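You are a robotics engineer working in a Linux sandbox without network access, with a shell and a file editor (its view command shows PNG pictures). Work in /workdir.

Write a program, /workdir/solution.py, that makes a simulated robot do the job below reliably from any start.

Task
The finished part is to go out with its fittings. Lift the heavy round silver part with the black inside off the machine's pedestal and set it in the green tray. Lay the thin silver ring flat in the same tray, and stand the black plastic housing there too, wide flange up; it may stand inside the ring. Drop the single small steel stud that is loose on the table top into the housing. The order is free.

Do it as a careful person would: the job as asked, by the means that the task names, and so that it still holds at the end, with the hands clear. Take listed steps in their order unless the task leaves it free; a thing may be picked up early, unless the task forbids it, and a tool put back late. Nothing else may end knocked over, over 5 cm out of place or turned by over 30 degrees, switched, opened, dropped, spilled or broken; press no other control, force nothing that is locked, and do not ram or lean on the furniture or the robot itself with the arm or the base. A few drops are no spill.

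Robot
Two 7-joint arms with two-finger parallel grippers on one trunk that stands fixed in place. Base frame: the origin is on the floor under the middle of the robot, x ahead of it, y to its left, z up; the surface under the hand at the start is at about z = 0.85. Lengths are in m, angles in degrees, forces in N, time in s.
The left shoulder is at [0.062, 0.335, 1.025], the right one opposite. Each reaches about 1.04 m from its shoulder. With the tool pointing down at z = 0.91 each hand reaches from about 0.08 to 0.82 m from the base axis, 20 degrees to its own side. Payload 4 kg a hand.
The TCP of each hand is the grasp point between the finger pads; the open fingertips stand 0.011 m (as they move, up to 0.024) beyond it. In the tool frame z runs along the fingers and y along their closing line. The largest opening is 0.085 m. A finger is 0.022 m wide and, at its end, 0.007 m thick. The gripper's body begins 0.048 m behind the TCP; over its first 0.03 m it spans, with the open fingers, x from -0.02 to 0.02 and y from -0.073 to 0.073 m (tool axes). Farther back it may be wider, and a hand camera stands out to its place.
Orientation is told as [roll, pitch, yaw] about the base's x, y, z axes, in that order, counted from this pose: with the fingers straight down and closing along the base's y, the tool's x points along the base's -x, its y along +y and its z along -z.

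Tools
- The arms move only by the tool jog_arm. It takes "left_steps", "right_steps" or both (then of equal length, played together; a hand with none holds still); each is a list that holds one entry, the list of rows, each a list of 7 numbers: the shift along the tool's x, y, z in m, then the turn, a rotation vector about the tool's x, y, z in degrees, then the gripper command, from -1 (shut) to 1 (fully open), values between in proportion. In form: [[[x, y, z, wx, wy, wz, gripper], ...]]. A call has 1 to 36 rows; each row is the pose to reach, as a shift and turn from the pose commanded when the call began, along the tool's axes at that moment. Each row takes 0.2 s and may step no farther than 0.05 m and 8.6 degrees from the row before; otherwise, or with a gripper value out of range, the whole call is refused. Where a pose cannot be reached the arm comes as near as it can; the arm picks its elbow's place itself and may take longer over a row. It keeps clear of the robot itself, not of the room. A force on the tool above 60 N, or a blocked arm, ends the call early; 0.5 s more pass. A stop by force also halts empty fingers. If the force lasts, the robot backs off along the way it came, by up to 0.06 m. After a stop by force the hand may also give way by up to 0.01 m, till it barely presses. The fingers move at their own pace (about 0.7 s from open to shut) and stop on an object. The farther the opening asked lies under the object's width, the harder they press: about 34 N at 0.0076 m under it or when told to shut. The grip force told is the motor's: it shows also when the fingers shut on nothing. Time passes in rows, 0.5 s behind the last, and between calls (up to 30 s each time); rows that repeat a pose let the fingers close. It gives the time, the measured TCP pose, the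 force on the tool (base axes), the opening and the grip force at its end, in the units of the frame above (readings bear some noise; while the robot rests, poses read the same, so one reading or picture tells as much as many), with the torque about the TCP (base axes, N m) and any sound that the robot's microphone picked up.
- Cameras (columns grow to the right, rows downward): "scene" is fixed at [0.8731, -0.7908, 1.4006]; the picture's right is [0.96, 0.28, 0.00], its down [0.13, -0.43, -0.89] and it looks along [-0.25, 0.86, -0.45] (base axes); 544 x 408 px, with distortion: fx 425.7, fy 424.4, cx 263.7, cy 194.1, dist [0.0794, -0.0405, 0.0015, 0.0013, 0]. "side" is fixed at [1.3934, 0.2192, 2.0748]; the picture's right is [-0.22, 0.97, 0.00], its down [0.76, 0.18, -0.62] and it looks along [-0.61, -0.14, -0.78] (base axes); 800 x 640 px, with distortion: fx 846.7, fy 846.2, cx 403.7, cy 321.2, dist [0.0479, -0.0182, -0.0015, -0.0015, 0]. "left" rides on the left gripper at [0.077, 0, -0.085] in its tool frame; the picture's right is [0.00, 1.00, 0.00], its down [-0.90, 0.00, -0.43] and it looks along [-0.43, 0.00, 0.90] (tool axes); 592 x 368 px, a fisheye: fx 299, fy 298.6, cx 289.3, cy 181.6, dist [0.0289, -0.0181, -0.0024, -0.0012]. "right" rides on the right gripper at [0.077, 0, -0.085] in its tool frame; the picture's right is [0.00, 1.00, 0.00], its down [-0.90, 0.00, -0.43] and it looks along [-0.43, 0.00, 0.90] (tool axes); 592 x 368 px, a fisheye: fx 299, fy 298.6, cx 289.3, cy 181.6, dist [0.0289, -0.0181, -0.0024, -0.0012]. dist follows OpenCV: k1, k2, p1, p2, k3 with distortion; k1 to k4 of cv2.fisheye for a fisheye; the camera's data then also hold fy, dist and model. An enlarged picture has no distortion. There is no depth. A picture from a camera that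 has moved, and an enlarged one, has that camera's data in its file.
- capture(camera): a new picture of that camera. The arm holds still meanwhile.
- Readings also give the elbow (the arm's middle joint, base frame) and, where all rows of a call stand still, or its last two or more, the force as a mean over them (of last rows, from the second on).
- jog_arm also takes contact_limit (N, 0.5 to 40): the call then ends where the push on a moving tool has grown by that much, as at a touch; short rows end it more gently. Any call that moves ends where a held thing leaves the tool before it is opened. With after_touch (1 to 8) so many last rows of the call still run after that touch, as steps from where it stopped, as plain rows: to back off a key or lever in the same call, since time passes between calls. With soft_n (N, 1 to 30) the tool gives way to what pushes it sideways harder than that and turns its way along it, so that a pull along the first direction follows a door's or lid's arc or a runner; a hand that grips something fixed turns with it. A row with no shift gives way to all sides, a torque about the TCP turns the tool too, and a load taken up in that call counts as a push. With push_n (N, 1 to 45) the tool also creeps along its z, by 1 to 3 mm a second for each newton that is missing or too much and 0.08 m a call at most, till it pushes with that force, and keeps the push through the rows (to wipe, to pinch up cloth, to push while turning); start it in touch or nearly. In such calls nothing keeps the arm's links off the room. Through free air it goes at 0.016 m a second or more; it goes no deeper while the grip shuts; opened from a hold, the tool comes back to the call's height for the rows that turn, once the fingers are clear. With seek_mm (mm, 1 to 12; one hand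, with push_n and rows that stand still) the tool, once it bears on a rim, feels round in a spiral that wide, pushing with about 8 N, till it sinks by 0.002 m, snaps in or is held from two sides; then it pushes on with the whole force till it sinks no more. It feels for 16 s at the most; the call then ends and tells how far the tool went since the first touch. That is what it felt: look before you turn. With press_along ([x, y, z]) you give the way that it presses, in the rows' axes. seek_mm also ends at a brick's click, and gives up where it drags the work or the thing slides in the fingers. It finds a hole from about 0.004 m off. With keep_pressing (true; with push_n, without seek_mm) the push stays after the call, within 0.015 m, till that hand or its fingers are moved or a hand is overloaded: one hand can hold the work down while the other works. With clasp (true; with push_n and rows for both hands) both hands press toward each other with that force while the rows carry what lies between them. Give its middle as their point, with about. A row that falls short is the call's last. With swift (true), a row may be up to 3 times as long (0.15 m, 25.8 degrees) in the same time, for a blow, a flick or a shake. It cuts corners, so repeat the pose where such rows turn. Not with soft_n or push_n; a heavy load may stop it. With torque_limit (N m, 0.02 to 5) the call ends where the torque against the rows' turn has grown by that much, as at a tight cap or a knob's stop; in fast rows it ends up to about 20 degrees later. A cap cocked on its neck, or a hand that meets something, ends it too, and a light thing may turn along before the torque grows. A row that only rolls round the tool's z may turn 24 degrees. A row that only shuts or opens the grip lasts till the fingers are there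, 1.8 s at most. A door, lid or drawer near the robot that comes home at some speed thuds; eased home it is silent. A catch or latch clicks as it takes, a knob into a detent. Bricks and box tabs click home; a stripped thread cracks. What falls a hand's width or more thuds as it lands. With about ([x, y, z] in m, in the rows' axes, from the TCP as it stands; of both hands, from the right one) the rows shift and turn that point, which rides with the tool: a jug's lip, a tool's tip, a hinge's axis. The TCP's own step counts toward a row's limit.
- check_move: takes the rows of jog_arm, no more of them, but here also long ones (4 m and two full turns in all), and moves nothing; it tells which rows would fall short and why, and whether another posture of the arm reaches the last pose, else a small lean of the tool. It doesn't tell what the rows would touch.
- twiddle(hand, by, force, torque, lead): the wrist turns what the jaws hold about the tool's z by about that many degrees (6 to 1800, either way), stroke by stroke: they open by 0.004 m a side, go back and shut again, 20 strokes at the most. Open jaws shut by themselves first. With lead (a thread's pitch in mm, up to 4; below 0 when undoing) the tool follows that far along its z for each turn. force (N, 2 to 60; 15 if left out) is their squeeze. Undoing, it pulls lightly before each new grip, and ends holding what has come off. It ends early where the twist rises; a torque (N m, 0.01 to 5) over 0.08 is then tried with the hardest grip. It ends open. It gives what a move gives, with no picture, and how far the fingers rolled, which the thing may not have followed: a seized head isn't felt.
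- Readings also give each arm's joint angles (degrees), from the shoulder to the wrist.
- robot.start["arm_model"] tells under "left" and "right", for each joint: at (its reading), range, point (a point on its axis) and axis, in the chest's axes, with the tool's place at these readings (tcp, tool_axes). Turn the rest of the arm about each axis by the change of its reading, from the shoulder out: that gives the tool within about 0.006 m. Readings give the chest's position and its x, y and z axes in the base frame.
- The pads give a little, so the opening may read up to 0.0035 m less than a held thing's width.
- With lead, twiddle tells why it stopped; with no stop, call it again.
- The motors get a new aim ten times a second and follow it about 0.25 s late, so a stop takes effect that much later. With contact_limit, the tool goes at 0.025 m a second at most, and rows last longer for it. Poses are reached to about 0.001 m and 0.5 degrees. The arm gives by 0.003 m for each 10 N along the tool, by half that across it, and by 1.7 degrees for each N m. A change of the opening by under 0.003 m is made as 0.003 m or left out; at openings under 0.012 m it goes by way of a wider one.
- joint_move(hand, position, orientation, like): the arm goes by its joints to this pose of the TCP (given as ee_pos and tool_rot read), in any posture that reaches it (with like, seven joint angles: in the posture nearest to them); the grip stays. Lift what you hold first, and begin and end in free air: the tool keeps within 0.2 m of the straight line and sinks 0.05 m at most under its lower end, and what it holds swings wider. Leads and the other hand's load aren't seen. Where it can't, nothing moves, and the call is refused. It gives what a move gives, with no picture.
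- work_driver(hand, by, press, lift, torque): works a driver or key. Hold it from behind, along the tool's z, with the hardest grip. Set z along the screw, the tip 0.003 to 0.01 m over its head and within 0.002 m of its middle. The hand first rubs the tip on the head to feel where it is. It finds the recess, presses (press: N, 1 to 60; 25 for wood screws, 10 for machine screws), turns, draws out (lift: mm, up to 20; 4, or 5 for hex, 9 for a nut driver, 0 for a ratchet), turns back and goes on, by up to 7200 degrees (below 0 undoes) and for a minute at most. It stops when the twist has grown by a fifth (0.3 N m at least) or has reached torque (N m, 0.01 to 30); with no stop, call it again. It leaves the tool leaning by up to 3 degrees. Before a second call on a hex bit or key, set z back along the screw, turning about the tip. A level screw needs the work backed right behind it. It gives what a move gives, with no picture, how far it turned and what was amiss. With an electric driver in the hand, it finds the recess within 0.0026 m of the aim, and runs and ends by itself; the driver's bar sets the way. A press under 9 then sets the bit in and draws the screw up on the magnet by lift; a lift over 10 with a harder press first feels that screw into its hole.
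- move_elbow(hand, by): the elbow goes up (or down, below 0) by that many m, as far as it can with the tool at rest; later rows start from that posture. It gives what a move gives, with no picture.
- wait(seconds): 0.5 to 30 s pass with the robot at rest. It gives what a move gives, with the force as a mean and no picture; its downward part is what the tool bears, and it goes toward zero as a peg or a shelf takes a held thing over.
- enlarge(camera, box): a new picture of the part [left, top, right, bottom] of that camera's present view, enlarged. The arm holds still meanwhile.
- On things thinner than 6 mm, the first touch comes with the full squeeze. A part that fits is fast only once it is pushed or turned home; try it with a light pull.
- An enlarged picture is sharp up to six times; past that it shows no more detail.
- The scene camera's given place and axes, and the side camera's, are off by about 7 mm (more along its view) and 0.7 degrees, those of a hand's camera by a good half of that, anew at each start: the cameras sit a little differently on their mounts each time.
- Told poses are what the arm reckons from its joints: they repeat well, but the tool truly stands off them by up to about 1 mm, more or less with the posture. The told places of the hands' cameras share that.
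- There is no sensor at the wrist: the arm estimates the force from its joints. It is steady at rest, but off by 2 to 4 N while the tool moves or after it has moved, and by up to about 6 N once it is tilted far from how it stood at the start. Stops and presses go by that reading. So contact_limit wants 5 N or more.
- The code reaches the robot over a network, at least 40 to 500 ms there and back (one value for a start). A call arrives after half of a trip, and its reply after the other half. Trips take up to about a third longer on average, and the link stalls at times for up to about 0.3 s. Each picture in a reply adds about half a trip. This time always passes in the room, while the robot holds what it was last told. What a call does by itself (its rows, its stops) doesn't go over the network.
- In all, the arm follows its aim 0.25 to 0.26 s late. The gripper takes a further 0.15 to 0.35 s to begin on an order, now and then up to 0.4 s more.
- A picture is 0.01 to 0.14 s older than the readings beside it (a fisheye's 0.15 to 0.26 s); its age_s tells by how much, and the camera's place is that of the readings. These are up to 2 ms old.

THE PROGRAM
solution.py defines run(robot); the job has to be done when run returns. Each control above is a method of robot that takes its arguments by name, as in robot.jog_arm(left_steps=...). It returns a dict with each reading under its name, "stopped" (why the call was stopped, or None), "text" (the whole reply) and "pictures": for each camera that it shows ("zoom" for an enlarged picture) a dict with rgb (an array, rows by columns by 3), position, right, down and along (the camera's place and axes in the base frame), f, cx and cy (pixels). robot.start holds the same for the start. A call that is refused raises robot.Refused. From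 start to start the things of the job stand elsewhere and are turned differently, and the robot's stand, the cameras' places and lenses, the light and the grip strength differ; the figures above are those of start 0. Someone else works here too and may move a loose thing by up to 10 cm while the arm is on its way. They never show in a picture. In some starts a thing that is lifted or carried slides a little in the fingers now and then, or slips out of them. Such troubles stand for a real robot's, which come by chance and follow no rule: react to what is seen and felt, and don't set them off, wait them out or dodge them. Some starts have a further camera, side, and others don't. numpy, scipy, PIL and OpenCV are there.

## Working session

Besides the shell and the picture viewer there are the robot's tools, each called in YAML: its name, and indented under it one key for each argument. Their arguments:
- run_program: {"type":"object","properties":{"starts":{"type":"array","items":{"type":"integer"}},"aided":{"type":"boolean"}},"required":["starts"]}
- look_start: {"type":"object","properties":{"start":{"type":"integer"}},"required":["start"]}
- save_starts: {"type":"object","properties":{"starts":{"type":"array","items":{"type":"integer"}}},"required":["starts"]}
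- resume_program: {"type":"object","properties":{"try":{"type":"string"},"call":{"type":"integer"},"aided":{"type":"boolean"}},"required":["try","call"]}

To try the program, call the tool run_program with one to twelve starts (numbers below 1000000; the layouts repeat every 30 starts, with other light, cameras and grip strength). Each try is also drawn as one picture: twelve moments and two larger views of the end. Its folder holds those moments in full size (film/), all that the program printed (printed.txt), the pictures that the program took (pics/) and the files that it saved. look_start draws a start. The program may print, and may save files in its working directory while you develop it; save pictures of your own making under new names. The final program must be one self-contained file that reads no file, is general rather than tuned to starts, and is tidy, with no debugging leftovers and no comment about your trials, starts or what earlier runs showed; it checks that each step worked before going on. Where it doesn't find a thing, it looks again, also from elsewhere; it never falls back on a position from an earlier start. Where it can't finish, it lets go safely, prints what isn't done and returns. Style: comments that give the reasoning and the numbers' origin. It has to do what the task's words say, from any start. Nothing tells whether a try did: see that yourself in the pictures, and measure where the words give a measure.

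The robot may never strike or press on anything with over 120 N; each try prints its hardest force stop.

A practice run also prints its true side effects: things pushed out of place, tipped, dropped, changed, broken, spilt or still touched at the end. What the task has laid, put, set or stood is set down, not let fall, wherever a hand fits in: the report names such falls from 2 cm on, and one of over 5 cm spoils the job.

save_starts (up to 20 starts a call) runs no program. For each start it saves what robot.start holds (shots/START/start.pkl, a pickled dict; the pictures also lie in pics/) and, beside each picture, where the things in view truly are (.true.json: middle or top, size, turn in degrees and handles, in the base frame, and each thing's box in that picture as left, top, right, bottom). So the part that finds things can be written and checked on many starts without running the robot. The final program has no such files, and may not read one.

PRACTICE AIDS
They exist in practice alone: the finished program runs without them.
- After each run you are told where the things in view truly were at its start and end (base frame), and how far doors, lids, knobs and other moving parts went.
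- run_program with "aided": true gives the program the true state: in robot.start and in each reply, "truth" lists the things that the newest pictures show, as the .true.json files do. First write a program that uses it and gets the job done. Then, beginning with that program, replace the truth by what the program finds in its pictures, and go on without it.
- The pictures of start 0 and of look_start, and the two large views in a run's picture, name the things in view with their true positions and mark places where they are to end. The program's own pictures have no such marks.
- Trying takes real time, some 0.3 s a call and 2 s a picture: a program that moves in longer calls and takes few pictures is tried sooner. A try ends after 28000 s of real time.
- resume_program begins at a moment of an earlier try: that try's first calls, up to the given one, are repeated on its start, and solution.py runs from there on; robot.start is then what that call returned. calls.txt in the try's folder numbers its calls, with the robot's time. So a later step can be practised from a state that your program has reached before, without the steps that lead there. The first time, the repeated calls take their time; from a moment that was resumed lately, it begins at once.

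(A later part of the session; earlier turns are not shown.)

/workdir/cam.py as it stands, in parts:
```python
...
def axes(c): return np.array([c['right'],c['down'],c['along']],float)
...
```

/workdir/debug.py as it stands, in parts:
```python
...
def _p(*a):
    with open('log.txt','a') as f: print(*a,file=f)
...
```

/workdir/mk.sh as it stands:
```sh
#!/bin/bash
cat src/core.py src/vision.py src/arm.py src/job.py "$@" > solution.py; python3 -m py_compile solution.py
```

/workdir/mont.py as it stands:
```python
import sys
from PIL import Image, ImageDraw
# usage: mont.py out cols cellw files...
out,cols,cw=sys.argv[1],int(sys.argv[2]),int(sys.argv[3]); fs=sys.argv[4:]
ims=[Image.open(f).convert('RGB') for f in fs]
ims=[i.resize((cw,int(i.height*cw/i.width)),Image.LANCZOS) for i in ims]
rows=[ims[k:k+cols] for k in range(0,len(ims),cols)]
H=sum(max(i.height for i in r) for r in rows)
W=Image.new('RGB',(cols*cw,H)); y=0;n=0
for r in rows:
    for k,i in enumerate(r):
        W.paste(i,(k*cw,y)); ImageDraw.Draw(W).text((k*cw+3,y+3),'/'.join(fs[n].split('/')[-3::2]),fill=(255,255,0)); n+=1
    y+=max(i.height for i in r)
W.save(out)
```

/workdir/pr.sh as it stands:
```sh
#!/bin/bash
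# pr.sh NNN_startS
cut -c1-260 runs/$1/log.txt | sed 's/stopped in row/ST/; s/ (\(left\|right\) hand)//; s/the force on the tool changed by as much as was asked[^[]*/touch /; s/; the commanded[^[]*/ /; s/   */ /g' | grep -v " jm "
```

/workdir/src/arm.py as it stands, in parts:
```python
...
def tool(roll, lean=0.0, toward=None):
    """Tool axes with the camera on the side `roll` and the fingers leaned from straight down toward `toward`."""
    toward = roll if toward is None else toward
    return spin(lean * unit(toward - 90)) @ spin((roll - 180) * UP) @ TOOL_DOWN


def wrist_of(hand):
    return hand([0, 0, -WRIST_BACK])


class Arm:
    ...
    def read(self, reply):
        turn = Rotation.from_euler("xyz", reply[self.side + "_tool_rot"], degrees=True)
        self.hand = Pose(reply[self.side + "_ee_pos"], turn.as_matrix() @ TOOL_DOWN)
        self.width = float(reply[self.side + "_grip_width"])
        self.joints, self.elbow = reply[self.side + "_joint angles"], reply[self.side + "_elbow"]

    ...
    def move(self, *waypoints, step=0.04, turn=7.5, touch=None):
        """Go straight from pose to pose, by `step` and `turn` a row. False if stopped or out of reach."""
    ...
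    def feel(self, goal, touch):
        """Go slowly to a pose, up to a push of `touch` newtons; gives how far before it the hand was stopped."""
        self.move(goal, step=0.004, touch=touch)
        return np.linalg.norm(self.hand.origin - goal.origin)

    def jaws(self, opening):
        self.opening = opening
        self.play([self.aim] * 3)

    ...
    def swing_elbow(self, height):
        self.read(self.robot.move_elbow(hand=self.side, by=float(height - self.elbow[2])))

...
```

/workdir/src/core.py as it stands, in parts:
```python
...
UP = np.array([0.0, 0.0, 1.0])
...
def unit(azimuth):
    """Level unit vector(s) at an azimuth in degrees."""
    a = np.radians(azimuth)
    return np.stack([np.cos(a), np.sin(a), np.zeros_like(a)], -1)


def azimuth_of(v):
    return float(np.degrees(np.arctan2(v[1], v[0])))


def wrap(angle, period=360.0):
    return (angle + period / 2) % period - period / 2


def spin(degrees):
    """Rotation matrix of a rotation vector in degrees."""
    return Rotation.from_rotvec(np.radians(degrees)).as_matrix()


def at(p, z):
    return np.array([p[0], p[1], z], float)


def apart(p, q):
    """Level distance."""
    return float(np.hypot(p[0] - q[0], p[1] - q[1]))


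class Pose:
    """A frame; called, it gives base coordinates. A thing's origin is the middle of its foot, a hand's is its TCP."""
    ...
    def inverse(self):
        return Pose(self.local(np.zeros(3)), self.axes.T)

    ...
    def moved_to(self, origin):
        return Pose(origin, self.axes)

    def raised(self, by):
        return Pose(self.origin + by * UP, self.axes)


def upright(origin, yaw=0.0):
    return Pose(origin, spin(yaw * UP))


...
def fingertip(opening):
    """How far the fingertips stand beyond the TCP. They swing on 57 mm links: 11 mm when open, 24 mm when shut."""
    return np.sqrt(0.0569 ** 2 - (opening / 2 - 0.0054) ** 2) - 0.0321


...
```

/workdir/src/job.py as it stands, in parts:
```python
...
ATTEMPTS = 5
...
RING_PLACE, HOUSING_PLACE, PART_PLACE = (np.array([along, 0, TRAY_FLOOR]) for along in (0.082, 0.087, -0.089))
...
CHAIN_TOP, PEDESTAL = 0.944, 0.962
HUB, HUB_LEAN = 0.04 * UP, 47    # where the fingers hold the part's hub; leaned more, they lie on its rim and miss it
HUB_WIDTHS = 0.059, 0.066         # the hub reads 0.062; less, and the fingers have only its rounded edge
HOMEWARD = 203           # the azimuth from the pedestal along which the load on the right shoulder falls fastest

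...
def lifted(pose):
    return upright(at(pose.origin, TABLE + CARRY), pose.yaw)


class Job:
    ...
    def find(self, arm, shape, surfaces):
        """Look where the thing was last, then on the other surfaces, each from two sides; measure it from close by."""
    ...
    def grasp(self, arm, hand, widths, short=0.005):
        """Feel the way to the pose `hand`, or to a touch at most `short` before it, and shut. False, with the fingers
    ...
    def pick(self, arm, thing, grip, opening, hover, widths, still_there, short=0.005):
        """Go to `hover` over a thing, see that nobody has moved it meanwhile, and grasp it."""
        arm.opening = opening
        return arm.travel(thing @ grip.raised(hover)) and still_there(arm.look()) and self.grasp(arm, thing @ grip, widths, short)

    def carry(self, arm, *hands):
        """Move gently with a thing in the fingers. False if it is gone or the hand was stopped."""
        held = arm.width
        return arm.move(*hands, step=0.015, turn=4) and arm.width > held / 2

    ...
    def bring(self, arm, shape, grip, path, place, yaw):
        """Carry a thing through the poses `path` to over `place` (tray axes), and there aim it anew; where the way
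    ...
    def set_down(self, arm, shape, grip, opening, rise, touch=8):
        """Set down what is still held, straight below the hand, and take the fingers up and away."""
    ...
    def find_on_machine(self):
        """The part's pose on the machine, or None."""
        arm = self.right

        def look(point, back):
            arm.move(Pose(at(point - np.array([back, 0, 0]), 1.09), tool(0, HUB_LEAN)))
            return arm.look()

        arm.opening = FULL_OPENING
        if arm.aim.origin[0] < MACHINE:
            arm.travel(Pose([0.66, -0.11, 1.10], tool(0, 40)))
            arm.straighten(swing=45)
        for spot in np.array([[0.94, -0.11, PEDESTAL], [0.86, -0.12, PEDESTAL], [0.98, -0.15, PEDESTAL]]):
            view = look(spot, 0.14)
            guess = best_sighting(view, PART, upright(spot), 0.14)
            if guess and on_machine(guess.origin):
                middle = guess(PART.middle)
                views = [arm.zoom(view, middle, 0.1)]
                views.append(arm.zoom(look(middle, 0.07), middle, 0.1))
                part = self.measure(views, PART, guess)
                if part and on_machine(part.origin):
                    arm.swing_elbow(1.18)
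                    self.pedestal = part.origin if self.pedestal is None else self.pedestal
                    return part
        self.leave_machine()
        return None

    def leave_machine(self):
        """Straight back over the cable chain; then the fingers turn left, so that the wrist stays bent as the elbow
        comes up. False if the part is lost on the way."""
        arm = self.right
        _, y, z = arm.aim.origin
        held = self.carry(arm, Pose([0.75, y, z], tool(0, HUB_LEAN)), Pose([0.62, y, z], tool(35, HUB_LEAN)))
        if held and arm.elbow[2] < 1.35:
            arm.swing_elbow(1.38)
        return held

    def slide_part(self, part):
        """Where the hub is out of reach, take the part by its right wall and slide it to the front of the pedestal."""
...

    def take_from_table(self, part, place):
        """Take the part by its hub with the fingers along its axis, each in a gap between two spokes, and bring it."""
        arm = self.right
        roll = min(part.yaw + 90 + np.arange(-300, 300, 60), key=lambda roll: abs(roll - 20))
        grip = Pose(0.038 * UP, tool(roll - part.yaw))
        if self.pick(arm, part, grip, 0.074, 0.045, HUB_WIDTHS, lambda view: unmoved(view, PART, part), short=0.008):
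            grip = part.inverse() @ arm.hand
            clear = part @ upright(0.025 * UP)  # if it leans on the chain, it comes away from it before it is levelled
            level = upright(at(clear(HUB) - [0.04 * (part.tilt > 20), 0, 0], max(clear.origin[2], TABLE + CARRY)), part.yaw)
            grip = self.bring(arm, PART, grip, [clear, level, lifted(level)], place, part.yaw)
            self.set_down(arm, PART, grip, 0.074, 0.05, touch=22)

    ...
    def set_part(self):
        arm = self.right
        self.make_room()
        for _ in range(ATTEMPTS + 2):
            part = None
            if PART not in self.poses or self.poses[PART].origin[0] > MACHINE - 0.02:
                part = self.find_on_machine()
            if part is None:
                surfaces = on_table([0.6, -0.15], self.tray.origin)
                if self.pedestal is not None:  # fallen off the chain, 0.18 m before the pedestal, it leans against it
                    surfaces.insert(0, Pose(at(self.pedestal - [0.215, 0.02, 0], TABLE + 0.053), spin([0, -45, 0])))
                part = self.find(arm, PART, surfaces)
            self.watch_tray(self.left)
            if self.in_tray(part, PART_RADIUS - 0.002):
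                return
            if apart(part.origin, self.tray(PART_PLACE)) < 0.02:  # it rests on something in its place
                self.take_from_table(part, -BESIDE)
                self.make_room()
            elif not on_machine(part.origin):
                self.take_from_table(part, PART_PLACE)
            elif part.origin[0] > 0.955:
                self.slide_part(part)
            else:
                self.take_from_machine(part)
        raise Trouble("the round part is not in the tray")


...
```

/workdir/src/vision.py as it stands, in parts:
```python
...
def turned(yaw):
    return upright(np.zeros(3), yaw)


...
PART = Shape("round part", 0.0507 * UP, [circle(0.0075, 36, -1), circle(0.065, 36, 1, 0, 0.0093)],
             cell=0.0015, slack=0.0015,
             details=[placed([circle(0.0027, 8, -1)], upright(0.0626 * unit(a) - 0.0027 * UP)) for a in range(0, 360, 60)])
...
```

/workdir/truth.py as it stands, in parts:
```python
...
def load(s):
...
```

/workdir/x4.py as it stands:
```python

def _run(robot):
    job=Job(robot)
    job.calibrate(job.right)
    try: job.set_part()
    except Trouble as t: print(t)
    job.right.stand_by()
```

```bash
cd /workdir && ./pr.sh 038_start16 | cut -c1-150
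```

```text
 110.7 #3 r [ 0.6201 -0.138 1.0902] [0.0, 46.9, -145.0] w0.0853 g0.0 F[2.5, -2.9, 0.2] [-41, 32, -77, 100, 46, 28, -18]
 119.1 sighting round part: [ 0.4534 -0.3002 0.8566] t2.0 y12.0 0.7667 | true None
 128.9 measured round part: [ 0.4514 -0.3011 0.8515] t0.7 y12.1 0.9583 | true None
base 60.12183787726647
 137.5 #19 r [ 0.4487 -0.3071 0.8996] [0.1, 46.9, -119.9] w0.0691 g0.0 F[1.0, -1.4, 0.2] ST 5: touch [-33, 28, -1, 128, -67, 52, 149]
RES rel 0 lean 47 xo -0.0064 touch z 49.6 [61.9, 60.8, 57.6]
 152.7 #32 r [ 0.4512 -0.3031 0.8993] [-0.2, 47.0, -119.9] w0.0695 g0.1 F[-0.2, -3.9, -0.8] ST 4: touch [-32, 28, -1, 128, -67, 52, 148]
RES rel 0 lean 47 xo 0.0 touch z 49.3 [61.6, 60.8, 57.6]
 168.6 #45 r [ 0.4545 -0.2956 0.903 ] [0.3, 47.1, -119.8] w0.0695 g0.3 F[-0.6, -3.3, 1.1] ST 4: touch [-32, 27, -2, 128, -68, 51, 148]
RES rel 0 lean 47 xo 0.006 touch z 53.0 [58.7, 57.6]
 180.8 #55 r [ 0.4496 -0.3055 0.8951] [-0.7, 39.9, -120.2] w0.0706 g0.1 F[2.8, -5.8, 1.0] ST 5: touch [-28, 25, -1, 126, -61, 47, 137]
RES rel 0 lean 40 xo -0.002 touch z 45.1 [56.2]
 190.2 #62 r [ 0.4504 -0.3028 0.9059] [0.3, 33.2, -119.7] w0.0695 g0.2 F[1.5, -2.3, 0.6] ST 3: touch [-19, 20, 3, 124, -53, 44, 124]
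RES rel 0 lean 33 xo -0.002 touch z 55.9 [57.6]
 198.5 #69 r [ 0.4492 -0.3028 0.9072] [-0.3, 47.0, -138.2] w0.0698 g0.1 F[0.5, -2.8, 1.3] ST 2: touch [-28, 21, 2, 140, -90, 45, 154]
RES rel -18 lean 47 xo -0.002 touch z 57.2 [56.9]
 206.6 #76 r [ 0.4502 -0.303 0.9079] [0.2, 39.8, -137.7] w0.0691 g0.4 F[-1.2, -5.1, 1.6] ST 3: touch [-25, 17, -2, 136, -79, 36, 137]
RES rel -18 lean 40 xo -0.002 touch z 57.9 [56.9]
 214.4 #83 r [ 0.4491 -0.3033 0.9077] [0.0, 33.2, -137.8] w0.0691 g0.1 F[2.4, -3.4, 2.4] ST 2: touch [-15, 15, 4, 133, -66, 33, 118]
RES rel -18 lean 33 xo -0.002 touch z 57.7 [57.2]
 222.7 #90 r [ 0.4506 -0.3045 0.902 ] [0.3, 39.8, -128.8] w0.0695 g0.1 F[-0.8, -2.3, 1.8] ST 4: touch [-23, 21, 4, 132, -71, 43, 138]
RES rel -9 lean 40 xo -0.002 touch z 52.0 [57.6]
 232.3 #97 r [ 0.4488 -0.302 0.8955] [-0.2, 40.0, -110.8] w0.0695 g0.1 F[-4.1, -4.7, 1.3] ST 5: touch [-25, 27, 2, 121, -55, 53, 139]
RES rel 9 lean 40 xo -0.002 touch z 45.5 [57.6]
 240.8 #104 r [ 0.4542 -0.2997 0.9043] [0.1, 54.1, -119.8] w0.0695 g0.0 F[0.2, -5.6, -1.7] ST 3: touch [-35, 32, 0, 129, -72, 58, 157]
RES rel 0 lean 54 xo 0.004 touch z 54.3 [56.9]
 250.9 sighting round part: [ 0.4596 -0.3197 0.881 ] t11.4 y71.4 0.6167 | true None
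 260.6 measured round part: [ 0.442 -0.3235 0.8512] t0.9 y70.6 0.9083 | true None
```

```bash
cd /workdir && cat > x9.py <<'E'

def _run(robot):
    job=Job(robot); arm=job.right
    arm.mount=np.array([0.0018,-0.0036,-0.0019,0.1658,0.041,-0.1859]); job.tray=upright([0.3255,-0.0003,0.85],90)
    arm.move(arm.aim.raised(0.04)); job.leave_machine(); arm.swing_elbow(1.38)
    job.poses[PART]=upright([0.448,-0.3,0.85])
    for group in (((-18,0,0),(12,0,0),(-18,47,-0.0064),(-18,47,-0.011),(-18,47,-0.002),(-18,40,-0.0064),(-18,40,-0.002)),
                  ((-9,47,-0.0064),(-27,47,-0.0064),(0,47,-0.0064),(0,47,-0.003),(0,40,-0.004),(-9,40,-0.004),(-18,54,-0.009),(12,47,-0.0064),(24,47,-0.0064))):
        part=job.find(arm,PART,[])
        base=min(part.yaw-12+np.arange(-300,300,60),key=lambda a:abs(a-60))
        arm.opening=0.071; first=True
        for rel,lean,xo in group:
            hand=upright(part.origin,base+rel)@Pose([xo,0,0.022],tool(0,lean))
            (arm.travel if first else arm.move)(hand.raised(0.07)); first=False
            arm.move(hand.raised(0.036))
            arm.feel(hand,touch=6); z=arm.hand.origin[2]-0.85
            tip=fingertip(0.071); c,s=np.cos(np.radians(lean)),np.sin(np.radians(lean))
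            _p(f'RES rel {rel} lean {lean} xo {xo} touch z {z*1000:.1f} corner x {1000*(xo+tip*s-.011*c):.1f} z {1000*(z-tip*c-.011*s):.1f}')
            arm.move(hand.raised(0.07))
    job.find(arm,PART,[])
E
./mk.sh debug.py x9.py
```

```text
(no output)
```

resume_program:
  try: "037_start16"
  call: 69

```text
start 16: the program ran to its end; ended at 255 s after 105 calls; force stops 0; side effects: none; picture: runs/039_start16/film.png
truly, at the start (base frame, m): round part middle [0.93, -0.134, 0.992], turned -90.0 degrees; outfeed tray top [0.325, 0.0, 0.854], turned -90.0 degrees; bezel ring middle [0.605, -0.215, 0.865], turned 7.0 degrees; plastic housing middle [0.308, 0.341, 0.9], turned 80.0 degrees; spare stud middle [0.273, -0.352, 0.86], turned 50.0 degrees; outfeed tray middle [0.325, 0.0, 0.862], turned -90.0 degrees
truly, at the end (base frame, m): round part middle [0.449, -0.3, 0.88], turned -30.0 degrees; outfeed tray top [0.325, 0.0, 0.854], turned -90.0 degrees; bezel ring middle [0.656, -0.191, 0.865], turned 7.0 degrees; plastic housing middle [0.308, 0.341, 0.9], turned 80.0 degrees; spare stud middle [0.273, -0.352, 0.86], turned 50.0 degrees; last chain link middle [0.774, -0.245, 0.861], turned to -0.0 degrees (shut -4.0, open 46.0); twelfth chain link middle [0.774, -0.215, 0.861], turned to -0.0 degrees (shut -4.0, open 46.0); outfeed tray middle [0.325, 0.0, 0.862], turned -90.0 degrees; eleventh chain link middle [0.774, -0.185, 0.861], turned to -0.0 degrees (shut -4.0, open 46.0); tenth chain link middle [0.774, -0.155, 0.861], turned to 0.0 degrees (shut -4.0, open 46.0); first chain link middle [0.774, -0.065, 0.933], turned to 2.7 degrees (shut -4.0, open 46.0); ninth chain link middle [0.774, -0.125, 0.861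], turned to 0.0 degrees (shut -4.0, open 46.0); eighth chain link middle [0.774, -0.095, 0.861], turned to 0.0 degrees (shut -4.0, open 46.0); second chain link middle [0.774, -0.035, 0.933], turned to -4.0 degrees (shut -4.0, open 46.0); swing clamp middle [0.902, -0.294, 1.079], turned to 0.0 degrees (shut 0.0, open 90.0)
truly, parts that move: slide carriage slides from 0 (shut) to 308 (open) mm: 0.2 at the start, 0.2 to 0.2 on the way, 0.2 at the end; swing clamp turns from 0 (shut) to 90 (open) degrees: 0 at the start, 0 to 0 on the way, 0 at the end; first chain link turns from -4 (shut) to 46 (open) degrees: 2.7 at the start, 2.7 to 2.7 on the way, 2.7 at the end; clamp rod slides from 0 (shut) to 24 (open) mm: 0.6 at the start, 0.6 to 0.6 on the way, 0.6 at the end; second chain link turns from -4 (shut) to 46 (open) degrees: -4 at the start, -4 to -4 on the way, -4 at the end; third chain link turns from -4 (shut) to 46 (open) degrees: 45.4 at the start, 45.4 to 45.4 on the way, 45.4 at the end; ninth chain link turns from -4 (shut) to 46 (open) degrees: 0 at the start, 0 to 0 on the way, 0 at the end; tenth chain link turns from -4 (shut) to 46 (open) degrees: 0 at the start, 0 to 0 on the way, 0 at the end
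```

```bash
cd /workdir && ./pr.sh 039_start16 | grep "RES\|measured" | cut -c1-150
```

```text
 128.6 measured round part: [ 0.4514 -0.301 0.8518] t0.8 y72.1 0.9167 | true None
RES rel -18 lean 0 xo 0 touch z 30.6 corner x -11.0 z 14.4
RES rel 12 lean 0 xo 0 touch z 49.8 corner x -11.0 z 33.6
RES rel -18 lean 47 xo -0.0064 touch z 48.8 corner x -2.1 z 29.7
RES rel -18 lean 47 xo -0.011 touch z 48.6 corner x -6.7 z 29.5
RES rel -18 lean 47 xo -0.002 touch z 48.8 corner x 2.3 z 29.7
RES rel -18 lean 40 xo -0.0064 touch z 45.1 corner x -4.4 z 25.6
RES rel -18 lean 40 xo -0.002 touch z 45.4 corner x -0.0 z 25.9
 184.4 measured round part: [ 0.4512 -0.3005 0.8519] t1.3 y12.1 0.9333 | true None
RES rel -9 lean 47 xo -0.0064 touch z 48.7 corner x -2.1 z 29.6
RES rel -27 lean 47 xo -0.0064 touch z 48.5 corner x -2.1 z 29.4
RES rel 0 lean 47 xo -0.0064 touch z 49.0 corner x -2.1 z 29.9
RES rel 0 lean 47 xo -0.003 touch z 48.6 corner x 1.3 z 29.5
RES rel 0 lean 40 xo -0.004 touch z 48.7 corner x -2.0 z 29.2
RES rel -9 lean 40 xo -0.004 touch z 45.0 corner x -2.0 z 25.5
RES rel -18 lean 54 xo -0.009 touch z 52.4 corner x -2.4 z 34.0
RES rel 12 lean 47 xo -0.0064 touch z 51.1 corner x -2.1 z 32.0
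RES rel 24 lean 47 xo -0.0064 touch z 49.1 corner x -2.1 z 30.0
 254.1 measured round part: [ 0.4515 -0.3007 0.8518] t1.3 y12.1 0.9333 | true None
```

```bash
cd /workdir && cp -r src src_v3 && python3 - <<'E'
import json,glob
for n in range(30):
    T=[t for t in json.load(open(f'shots/{n}/pics/000_scene.true.json'))['things'] if t['name']=='round part'][0]
    print(n,T['centre'][:2],T['yaw'],end=' | ')
E
python3 - <<'E'
s=open('src/job.py').read()
a=s.index('    def leave_machine(self):'); b=s.index('    def take_from_table(self, part, place):')
new='''    def leave_machine(self, axes):
        """Straight back over the cable chain, till the hand has the orientation `axes`; then the fingers turn left, so
        that the wrist stays bent as the elbow comes up. False if the part is lost on the way."""
        arm = self.right
        _, y, z = arm.aim.origin
        left = spin((35 - azimuth_of(axes[:, 2])) * UP) @ axes
        held = self.carry(arm, Pose([0.75, y, z], axes), Pose([0.62, y, z], left))
        if held and arm.elbow[2] < 1.35:
            arm.swing_elbow(1.38)
        return held

    def unseat_part(self, part):
        """The part's rim reaches 6 mm down round the pedestal. Its wall gives hold enough to ease it over that edge
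        and to the pedestal's front, turned so that the gaps between the spokes suit the fingers."""
        arm = self.right
        hand = part @ turned(-part.yaw) @ Pose(0.0645 * unit(-102) - 0.004 * unit(-12) + 0.038 * UP, tool(-12, 52))
        arm.jaws(0.03)
        arm.move(hand.raised(0.049), step=0.02)
        if self.grasp(arm, hand, (0.012, 0.028), short=0.025):
            goal = Pose(self.pedestal + 0.056 * unit(HOMEWARD) + 0.005 * UP, spin(-wrap(part.yaw + 28, 60) * UP) @ part.axes)
            arm.move(goal @ part.inverse() @ arm.aim, step=0.003, turn=2)
            arm.jaws(0.03)
            arm.move(arm.aim.raised(0.038), step=0.01)

    def hub_grip(self, part):
        """The steepest grip on the hub that the arm can reach, or None. The fingers go between the spokes till their
        knuckles, 29 mm behind the TCP and 12 mm under it, lie on the rim: each 7 degrees of lean cost 4 mm of hold.
        The pads' lowest corner is set where the hub is widest."""
        for lean in range(32, 47, 2):
            cos, sin, _ = unit(lean)
            tcp = [0.011 * cos - fingertip(HUB_WIDTH) * sin - 0.002, 0, 0.0585 - 0.029 * cos + 0.012 * sin]
            grip = turned(wrap(part.yaw + 30, 60) - part.yaw) @ Pose(tcp, tool(0, lean))
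            if np.linalg.norm(wrist_of(part @ grip) - self.right.shoulder) < REACH:
                return grip
        return None

    def lift_off_machine(self):
        """Keep pulling upward. While the hand does not follow, draw it in and lean it further, which brings the wrist
        nearer to the shoulder."""
        arm = self.right
        top, stuck = arm.hand.origin[2] + 0.048, False
        for _ in range(20):
            shifted = at(arm.aim.origin + stuck * 0.005 * unit(HOMEWARD), arm.hand.origin[2] + 0.012)
            arm.move(Pose(shifted, spin([0, -2.6 * (stuck and arm.aim.tilt > 112), 0]) @ arm.aim.axes), step=0.006)
            stuck = arm.hand.origin[2] < arm.aim.origin[2] - 0.005
            if arm.width < 0.05 or arm.hand.origin[2] > top:
                break
        return arm.width > 0.05 and not stuck

    def take_from_machine(self, part, grip):
        """Take the part by its hub with leaning fingers, and bring it."""
        arm, hand = self.right, part @ grip
        arm.jaws(0.072)
        if arm.move(hand.moved_to(hand([0, 0, -0.06])), step=0.02) and self.grasp(arm, hand, HUB_WIDTHS, short=0.008):
            grip = part.inverse() @ arm.hand
            if self.lift_off_machine() and self.leave_machine((turned(part.yaw) @ grip).axes):
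                # In the tray the fingers point so that the wrist, 0.2 m behind them, is 0.42 m ahead with room to bend.
                heading = np.degrees(np.arccos(np.clip((self.tray(PART_PLACE)[0] - 0.42) / 0.2, -0.6, 0.6)))
                low = lifted(arm.aim @ grip.inverse())
                grip = self.bring(arm, PART, grip, [low], PART_PLACE, heading - azimuth_of(grip.axes[:, 2]))
            self.set_down(arm, PART, grip, 0.072, 0.06, touch=22)

'''
s=s[:a]+new+s[b:]
s=s.replace('''        self.leave_machine()
        return None''','''        self.leave_machine(arm.aim.axes)
        return None''')
s=s.replace('''            elif part.origin[0] > 0.955:
                self.slide_part(part)
            else:
                self.take_from_machine(part)''','''            elif apart(part.origin, self.pedestal) < 0.03 or self.hub_grip(part) is None:
                self.unseat_part(part)
            else:
                self.take_from_machine(part, self.hub_grip(part))''')
s=s.replace('''HUB, HUB_LEAN = 0.04 * UP, 47    # where the fingers hold the part's hub; leaned more, they lie on its rim and miss it
HUB_WIDTHS = 0.059, 0.066         # the hub reads 0.062; less, and the fingers have only its rounded edge
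''','''HUB, HUB_WIDTH = 0.04 * UP, 0.062
HUB_WIDTHS = 0.059, 0.066         # less, and the fingers have only the hub's rounded edge
REACH = 0.726            # from the shoulder to the wrist, with the elbow still bent by 18 degrees
''')
s=s.replace("tool(0, HUB_LEAN)))\n            return arm.look()","tool(0, 47)))\n            return arm.look()")
s=s.replace("grip = Pose(0.038 * UP, tool(roll - part.yaw))","grip = Pose(0.033 * UP, tool(roll - part.yaw))").replace("self.pick(arm, part, grip, 0.074, 0.045,","self.pick(arm, part, grip, 0.074, 0.05,").replace("self.set_down(arm, PART, grip, 0.074, 0.05, touch=22)","self.set_down(arm, PART, grip, 0.074, 0.055, touch=22)")
s=s.replace("for _ in range(ATTEMPTS + 2):","for _ in range(2 * ATTEMPTS):")
open('src/job.py','w').write(s)
E
grep -n HUB_LEAN src/job.py; ./mk.sh debug.py x4.py
```

```text
0 [0.93, -0.135] -90.0 | 1 [0.93, -0.135] -90.0 | 2 [0.93, -0.085] -90.0 | 3 [0.93, -0.185] -90.0 | 4 [0.93, -0.135] -90.0 | 5 [0.93, -0.135] -90.0 | 6 [0.93, -0.085] -90.0 | 7 [0.93, -0.135] -90.0 | 8 [0.93, -0.135] -90.0 | 9 [0.93, -0.185] -90.0 | 10 [0.98, -0.085] -90.0 | 11 [0.93, -0.135] -90.0 | 12 [0.93, -0.135] -90.0 | 13 [0.93, -0.134] -90.0 | 14 [0.93, -0.085] -90.0 | 15 [0.93, -0.085] -90.0 | 16 [0.93, -0.134] -90.0 | 17 [0.93, -0.134] -90.0 | 18 [0.98, -0.084] -90.0 | 19 [0.98, -0.135] -90.0 | 20 [0.93, -0.085] -90.0 | 21 [0.93, -0.135] -90.0 | 22 [0.93, -0.135] -90.0 | 23 [0.93, -0.135] -90.0 | 24 [0.93, -0.135] -90.0 | 25 [0.98, -0.085] -90.0 | 26 [0.93, -0.135] -90.0 | 27 [0.93, -0.085] -90.0 | 28 [0.98, -0.185] -90.0 | 29 [0.93, -0.135] -90.0 | 
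```

run_program:
  starts: [21,18]

```text
start 21: the program ran to its end; ended at 145 s after 91 calls; force stops 0; side effects: none; picture: runs/040_start21/film.png
truly, at the start (base frame, m): round part middle [0.93, -0.135, 0.992], turned -90.0 degrees; outfeed tray top [0.43, 0.0, 0.854], turned -90.0 degrees; bezel ring middle [0.644, -0.193, 0.865], turned 6.0 degrees; plastic housing middle [0.316, 0.337, 0.9], turned -85.0 degrees; spare stud middle [0.454, -0.326, 0.86], turned -24.0 degrees; outfeed tray middle [0.43, 0.0, 0.862], turned -90.0 degrees
truly, at the end (base frame, m): round part middle [0.429, -0.087, 0.884], turned 15.0 degrees; outfeed tray top [0.43, 0.0, 0.854], turned -90.0 degrees; bezel ring middle [0.644, -0.193, 0.865], turned 6.0 degrees; plastic housing middle [0.316, 0.337, 0.9], turned -85.0 degrees; spare stud middle [0.454, -0.326, 0.86], turned -24.0 degrees
truly, parts that move: third chain link turns from -4 (shut) to 46 (open) degrees: 44.4 at the start, 44.4 to 45.5 on the way, 45.5 at the end; fourth chain link turns from -4 (shut) to 46 (open) degrees: 45.6 at the start, 45.6 to 45.6 on the way, 45.6 at the end; second chain link turns from -4 (shut) to 46 (open) degrees: -1.7 at the start, -4 to -1.7 on the way, -4 at the end; fifth chain link turns from -4 (shut) to 46 (open) degrees: 45.6 at the start, 45.6 to 45.6 on the way, 45.6 at the end; first chain link turns from -4 (shut) to 46 (open) degrees: 1.5 at the start, 1.5 to 2.7 on the way, 2.7 at the end; sixth chain link turns from -4 (shut) to 46 (open) degrees: 44.5 at the start, 44.5 to 44.6 on the way, 44.6 at the end; seventh chain link turns from -4 (shut) to 46 (open) degrees: -0 at the start, -0 to -0 on the way, -0 at the end;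 eighth chain link turns from -4 (shut) to 46 (open) degrees: 0 at the start, 0 to 0 on the way, 0 at the end

start 18: the program ran to its end; ended at 216 s after 100 calls; force stops 0; side effects: none; picture: runs/040_start18/film.png
truly, at the start (base frame, m): round part middle [0.98, -0.084, 0.992], turned -90.0 degrees; outfeed tray top [0.42, 0.099, 0.854], turned -90.0 degrees; bezel ring middle [0.65, -0.021, 0.865], turned -90.0 degrees; plastic housing middle [0.39, 0.407, 0.9], turned 105.0 degrees; spare stud middle [0.544, -0.188, 0.86], turned 77.0 degrees; gauge button middle [0.59, -0.705, 0.915], slid to -0.0 (shut 0.0, open 0.004); read button middle [0.59, -0.755, 0.915], slid to -0.0 (shut 0.0, open 0.004); left stake button middle [0.664, -0.69, 0.915], slid to -0.0 (shut 0.0, open 0.004); outfeed tray middle [0.42, 0.099, 0.862], turned -90.0 degrees; clamp switch middle [0.653, -0.74, 0.922], turned to 0.0 degrees (shut 0.0, open 60.0); count button middle [0.59, -0.805, 0.915], slid to -0.0 (shut 0.0, open 0.004); to-load button middle [0.59, -0.86, 0.915], slid to -0.0 (shut 0.0, open 0.004); reset button middle [0.655, -0.85, 0.915], slid to -0.0 (shut 0.0, open 0.004); to-press button middle [0.59, -0.91, 0.915], slid to -0.0 (shut 0.0, open 0.004)
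truly, at the end (base frame, m): round part middle [0.418, 0.008, 0.884], turned 18.0 degrees; outfeed tray top [0.42, 0.099, 0.854], turned -90.0 degrees; bezel ring middle [0.65, -0.021, 0.865], turned -90.0 degrees; plastic housing middle [0.39, 0.407, 0.9], turned 105.0 degrees; spare stud middle [0.544, -0.188, 0.86], turned 77.0 degrees; outfeed tray middle [0.42, 0.099, 0.862], turned -90.0 degrees
truly, parts that move: gauge button slides from 0 (shut) to 4 (open) mm: -0 at the start, -0 to -0 on the way, -0 at the end; read button slides from 0 (shut) to 4 (open) mm: -0 at the start, -0 to -0 on the way, -0 at the end; left stake button slides from 0 (shut) to 4 (open) mm: -0 at the start, -0 to -0 on the way, -0 at the end; clamp switch turns from 0 (shut) to 60 (open) degrees: 0 at the start, 0 to 0 on the way, 0 at the end; count button slides from 0 (shut) to 4 (open) mm: -0 at the start, -0 to -0 on the way, -0 at the end; to-load button slides from 0 (shut) to 4 (open) mm: -0 at the start, -0 to -0 on the way, -0 at the end; reset button slides from 0 (shut) to 4 (open) mm: -0 at the start, -0 to -0 on the way, -0 at the end; to-press button slides from 0 (shut) to 4 (open) mm: -0 at the start, -0 to -0 on the way, -0 at the end
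```

```bash
cd /workdir && for r in runs/040_*; do ./pr.sh $(basename $r) | cut -c1-170; echo; done
```

```text
 16.3 #3 r [ 0.3669 -0.0404 1.1446] [-0.1, -0.3, 0.2] w0.0853 g0.0 F[0.2, 1.1, 0.3] ['right OOR: row 15 (row 15: joint 6, 7 at its end (1 is at the shoulder); short by 0.
 17.4 #4 r [ 0.3672 -0.0416 1.1481] [0.0, -0.3, 0.2] w0.0853 g0.1 F[0.4, 0.5, 1.2] ['right OOR: row 1 (row 1: joint 6, 7 at its end (1 is at the shoulder); short by 0.027
 55.6 calibrated green tray: [0.4203 0.0991 0.85 ] t0.0 y90.1 [-0.0033 0.0019 -0.0017 -0.1261 -0.0667 0.4 ] 0.9818 | true None
 68.8 sighting round part: [ 0.9788 -0.0862 0.9624] t0.3 y72.2 0.7833 | true None
 73.6 measured round part: [ 0.9783 -0.087 0.9624] t0.6 y12.2 0.8487 | true None
 79.8 #32 r [ 0.9093 -0.0863 1.0898] [0.0, 47.1, -179.9] w0.0853 g0.0 F[0.2, 0.1, -0.7] [33, 67, 94, 23, -78, 66, -8]
 89.8 #37 r [ 0.9617 -0.1493 1.0129] [-0.4, 52.0, 167.5] w0.0304 g0.1 F[0.5, 2.6, 3.5] ST 13: touch [30, 76, 98, 22, -73, 57, -23]
 91.7 #38 r [ 0.961 -0.1497 1.0153] [-0.5, 51.7, 167.2] w0.0196 g26.1 F[3.0, 2.1, 4.2] [29, 75, 98, 20, -73, 58, -24]
 96.4 #39 r [ 0.9321 -0.1669 1.0173] [-0.2, 52.0, -172.6] w0.0176 g25.7 F[1.3, 4.9, 1.9] [35, 68, 82, 51, -92, 50, 31]
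 103.8 sighting round part: [ 0.9345 -0.0982 0.9665] t5.3 y30.6 0.8917 | true None
 108.3 measured round part: [ 0.9352 -0.099 0.9656] t5.8 y150.3 0.8583 | true None
 111.9 #50 r [ 0.8603 -0.1005 1.0894] [0.5, 46.9, -179.5] w0.0853 g0.0 F[0.7, 1.2, 0.4] [45, 67, 102, 48, -86, 67, 8]
 124.1 #56 r [ 0.9255 -0.1003 1.0096] [-2.3, 43.6, 179.2] w0.062 g25.8 F[0.3, 2.4, 2.5] [31, 73, 96, 26, -86, 64, -4]
 125.6 #57 r [ 0.9256 -0.1003 1.0097] [-2.3, 43.0, 179.3] w0.062 g25.8 F[-2.1, 1.7, -6.0] [30, 73, 95, 24, -86, 65, -5]
 126.7 #58 r [ 0.921 -0.1019 1.009 ] [-2.0, 45.2, 179.3] w0.062 g25.6 F[1.6, 2.0, -5.8] [35, 74, 98, 34, -89, 63, 1]
 127.8 #59 r [ 0.917 -0.1035 1.0092] [-1.6, 47.7, 179.6] w0.062 g25.7 F[0.9, 2.2, -7.2] [38, 74, 98, 41, -90, 59, 6]
 128.9 #60 r [ 0.9125 -0.1067 1.0085] [-1.7, 50.3, 179.5] w0.062 g25.7 F[1.2, 0.5, -8.7] [42, 75, 97, 49, -92, 56, 11]
 130.1 #61 r [ 0.9082 -0.1077 1.0077] [-2.2, 52.9, 179.2] w0.062 g26.0 F[0.6, 2.2, -10.6] [44, 75, 96, 55, -95, 52, 16]
 131.3 #62 r [ 0.9041 -0.1104 1.0095] [-1.5, 55.6, 179.9] w0.062 g25.6 F[0.3, 1.4, -12.5] [47, 75, 96, 60, -98, 49, 20]
 133.5 #63 r [ 0.8985 -0.1126 1.0197] [-2.0, 58.8, 179.6] w0.062 g26.0 F[-0.4, 1.5, -11.9] [49, 76, 96, 65, -103, 47, 26]
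 134.8 #64 r [ 0.899 -0.112 1.0213] [-1.1, 58.3, -179.6] w0.062 g25.5 F[-0.6, 0.8, -12.1] [49, 76, 97, 64, -102, 47, 24]
 136.3 #65 r [ 0.8942 -0.1139 1.0335] [-2.6, 61.0, 179.1] w0.062 g25.7 F[0.1, -0.4, -12.5] [50, 75, 96, 67, -105, 45, 28]
 137.9 #66 r [ 0.8938 -0.1146 1.0452] [-2.7, 61.5, 179.0] w0.062 g25.8 F[-1.7, 1.0, -14.4] [50, 74, 96, 67, -104, 45, 28]
 140.0 #67 r [ 0.8938 -0.114 1.0572] [-2.7, 61.5, 179.0] w0.062 g25.4 F[-1.4, 0.2, -12.7] [50, 73, 97, 66, -102, 46, 27]
 141.4 #68 r [ 0.8944 -0.1141 1.0688] [-2.6, 61.5, 179.1] w0.062 g25.6 F[0.1, 0.1, -13.1] [50, 72, 97, 65, -101, 46, 26]
 148.1 #69 r [ 0.6201 -0.1143 1.0693] [0.1, 37.7, -145.0] w0.062 g26.1 F[-0.1, -1.5, -10.2] [65, 48, 99, 95, -83, 80, 72]
 150.4 #70 r [ 0.6201 -0.1144 1.0695] [0.0, 37.7, -145.0] w0.062 g25.5 F[-0.5, 0.6, -12.0] [65, 37, 86, 95, -72, 66, 69]
 153.1 #71 r [ 0.6197 -0.1157 0.9408] [0.3, 38.0, -144.7] w0.062 g25.4 F[-0.8, 0.3, -12.6] [60, 46, 75, 108, -91, 58, 89]
 158.6 #72 r [0.4195 0.0031 0.9412] [0.0, 37.9, -89.9] w0.062 g25.2 F[1.2, -0.4, -12.0] [66, 36, 66, 114, -77, 75, 126]
 160.2 #73 r [0.42 0.0028 0.941 ] [-0.1, 37.9, -89.9] w0.062 g25.6 F[1.6, -0.4, -13.0] [66, 36, 66, 114, -77, 75, 126]
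 163.7 in hand round part: [0.4205 0.0074 0.8983] t1.7 y-120.2 1.0 [0.0002 0.0006 0.0021] | true None
 166.5 #79 r [0.4199 0.0026 0.9385] [-0.4, 39.5, -90.1] w0.062 g25.6 F[1.2, 0.6, -11.4] [64, 37, 65, 114, -78, 76, 128]
 168.0 #80 r [0.4199 0.0027 0.9386] [-0.4, 39.5, -90.1] w0.062 g25.9 F[1.1, 0.5, -11.5] [64, 37, 65, 114, -78, 76, 128]
 171.2 #81 r [0.4195 0.0028 0.9014] [0.0, 38.6, -89.8] w0.062 g25.8 F[1.9, 2.5, 0.2] [62, 40, 61, 117, -82, 74, 133]
 187.7 sighting round part: [0.4221 0.0095 0.8609] t0.8 y59.4 0.8333 | true None
 199.4 measured round part: [0.4209 0.0092 0.8563] t0.6 y59.6 0.95 | true None

 20.9 calibrated green tray: [ 0.4287 -0.0017 0.85 ] t0.0 y89.7 [ 0.0003 0.0031 0.0021 -0.0032 0.0008 -0.5724] 1.0 | true None
 31.4 sighting round part: [ 0.925 -0.1348 0.963 ] t1.9 y72.1 0.825 | true None
 34.4 measured round part: [ 0.9254 -0.1354 0.9621] t1.1 y-107.9 0.85 | true None
 39.7 #28 r [ 0.8559 -0.1364 1.09 ] [-0.2, 46.9, 179.6] w0.0853 g0.1 F[0.6, -1.0, 0.9] [44, 68, 104, 54, -90, 68, 14]
 47.8 #33 r [ 0.9087 -0.1983 1.0129] [-0.3, 51.9, 167.9] w0.0299 g0.0 F[1.7, -2.3, 0.0] ST 13: touch [41, 78, 104, 54, -91, 57, 4]
 49.6 #34 r [ 0.9086 -0.1997 1.0156] [-0.1, 51.7, 167.5] w0.0187 g19.7 F[3.5, -1.4, 2.3] [41, 77, 104, 53, -90, 57, 3]
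 54.0 #35 r [ 0.8793 -0.2179 1.0155] [0.2, 51.7, -172.2] w0.018 g19.7 F[0.7, 2.7, -1.8] [40, 71, 95, 70, -109, 62, 46]
 60.2 sighting round part: [ 0.8825 -0.149 0.9661] t6.0 y-30.3 0.8426 | true None
 63.1 measured round part: [ 0.8823 -0.1486 0.9657] t6.3 y30.1 0.8056 | true None
 65.2 #46 r [ 0.8081 -0.1506 1.0898] [0.4, 47.0, 179.9] w0.0853 g0.2 F[-0.2, -2.2, -0.7] [51, 68, 108, 68, -92, 70, 23]
 74.6 #52 r [ 0.8756 -0.1517 1.0079] [-4.0, 37.5, 177.6] w0.0619 g20.2 F[1.6, -3.1, 2.5] [35, 72, 100, 44, -93, 73, 10]
 75.8 #53 r [ 0.8758 -0.1494 1.0083] [-3.6, 36.6, 178.0] w0.0619 g19.8 F[-0.7, -1.4, -9.9] [34, 71, 99, 42, -92, 74, 8]
 76.6 #54 r [ 0.8727 -0.1523 1.0077] [-3.3, 39.2, 178.2] w0.0619 g19.9 F[1.5, -1.8, -11.9] [38, 72, 100, 49, -93, 71, 13]
 77.4 #55 r [ 0.8677 -0.1539 1.0073] [-3.8, 41.8, 177.9] w0.0619 g19.9 F[0.7, -1.1, -12.3] [41, 73, 101, 55, -96, 69, 17]
 79.0 #56 r [ 0.8618 -0.1559 1.0191] [-4.2, 44.5, 177.7] w0.0619 g19.6 F[0.9, 0.4, -13.0] [43, 72, 101, 60, -98, 67, 21]
 80.0 #57 r [ 0.862 -0.1565 1.0317] [-4.3, 45.1, 177.6] w0.0619 g19.5 F[1.0, -0.9, -12.0] [43, 71, 101, 60, -97, 67, 21]
 81.2 #58 r [ 0.8619 -0.1559 1.0436] [-4.2, 45.0, 177.7] w0.0619 g20.2 F[1.3, -1.7, -14.3] [43, 70, 101, 58, -96, 68, 20]
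 82.2 #59 r [ 0.8617 -0.1567 1.0571] [-4.3, 45.0, 177.6] w0.0619 g20.1 F[-0.3, -1.4, -11.5] [42, 70, 103, 57, -96, 70, 18]
 88.0 #60 r [ 0.6203 -0.1562 1.0545] [0.3, 32.1, -145.1] w0.0619 g19.6 F[-0.3, -0.8, -12.5] [58, 54, 105, 93, -84, 92, 74]
 90.0 #61 r [ 0.6201 -0.1565 1.0545] [0.4, 31.9, -144.8] w0.0619 g19.8 F[0.1, -0.2, -11.7] [56, 32, 73, 92, -60, 63, 65]
 93.0 #62 r [ 0.6193 -0.1559 0.9377] [0.4, 32.0, -144.8] w0.0619 g19.7 F[2.1, -1.5, -12.8] [51, 38, 62, 104, -75, 51, 82]
 97.8 #63 r [ 0.4285 -0.0916 0.9374] [0.1, 32.4, -92.4] w0.0619 g19.8 F[0.9, -0.4, -11.9] [51, 27, 54, 116, -62, 66, 125]
 99.0 #64 r [ 0.4286 -0.0919 0.9371] [0.1, 32.1, -92.3] w0.0619 g19.7 F[1.1, -0.3, -11.9] [51, 27, 54, 116, -62, 66, 125]
 101.4 in hand round part: [ 0.4286 -0.0906 0.8957] t3.5 y117.9 0.9726 [-0.0005 0.0014 0.0012] | true None
 102.7 #70 r [ 0.4291 -0.0931 0.9361] [-1.6, 35.1, -93.2] w0.0619 g19.8 F[0.5, 0.7, -13.3] [47, 28, 53, 116, -64, 69, 128]
 103.9 #71 r [ 0.4287 -0.093 0.9366] [-1.6, 35.0, -93.2] w0.0619 g19.6 F[0.1, -0.1, -13.0] [47, 28, 53, 116, -64, 68, 128]
 106.7 #72 r [ 0.4295 -0.0929 0.8989] [-0.5, 35.0, -92.4] w0.0619 g20.3 F[0.2, 1.2, -1.7] [44, 32, 49, 119, -70, 66, 135]
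 121.7 sighting round part: [ 0.4316 -0.0873 0.8594] t0.7 y176.9 0.7917 | true None
 130.9 measured round part: [ 0.4309 -0.0869 0.8575] t1.3 y-62.7 0.9583 | true None
```

```bash
cd /workdir && P=runs/036_start23/pics; python3 mont.py m.png 4 430 $P/{153_left,154_zoom,151_right,163_left,171_zoom,175_zoom,243_zoom,248_zoom}.png
```

```text
(no output)
```

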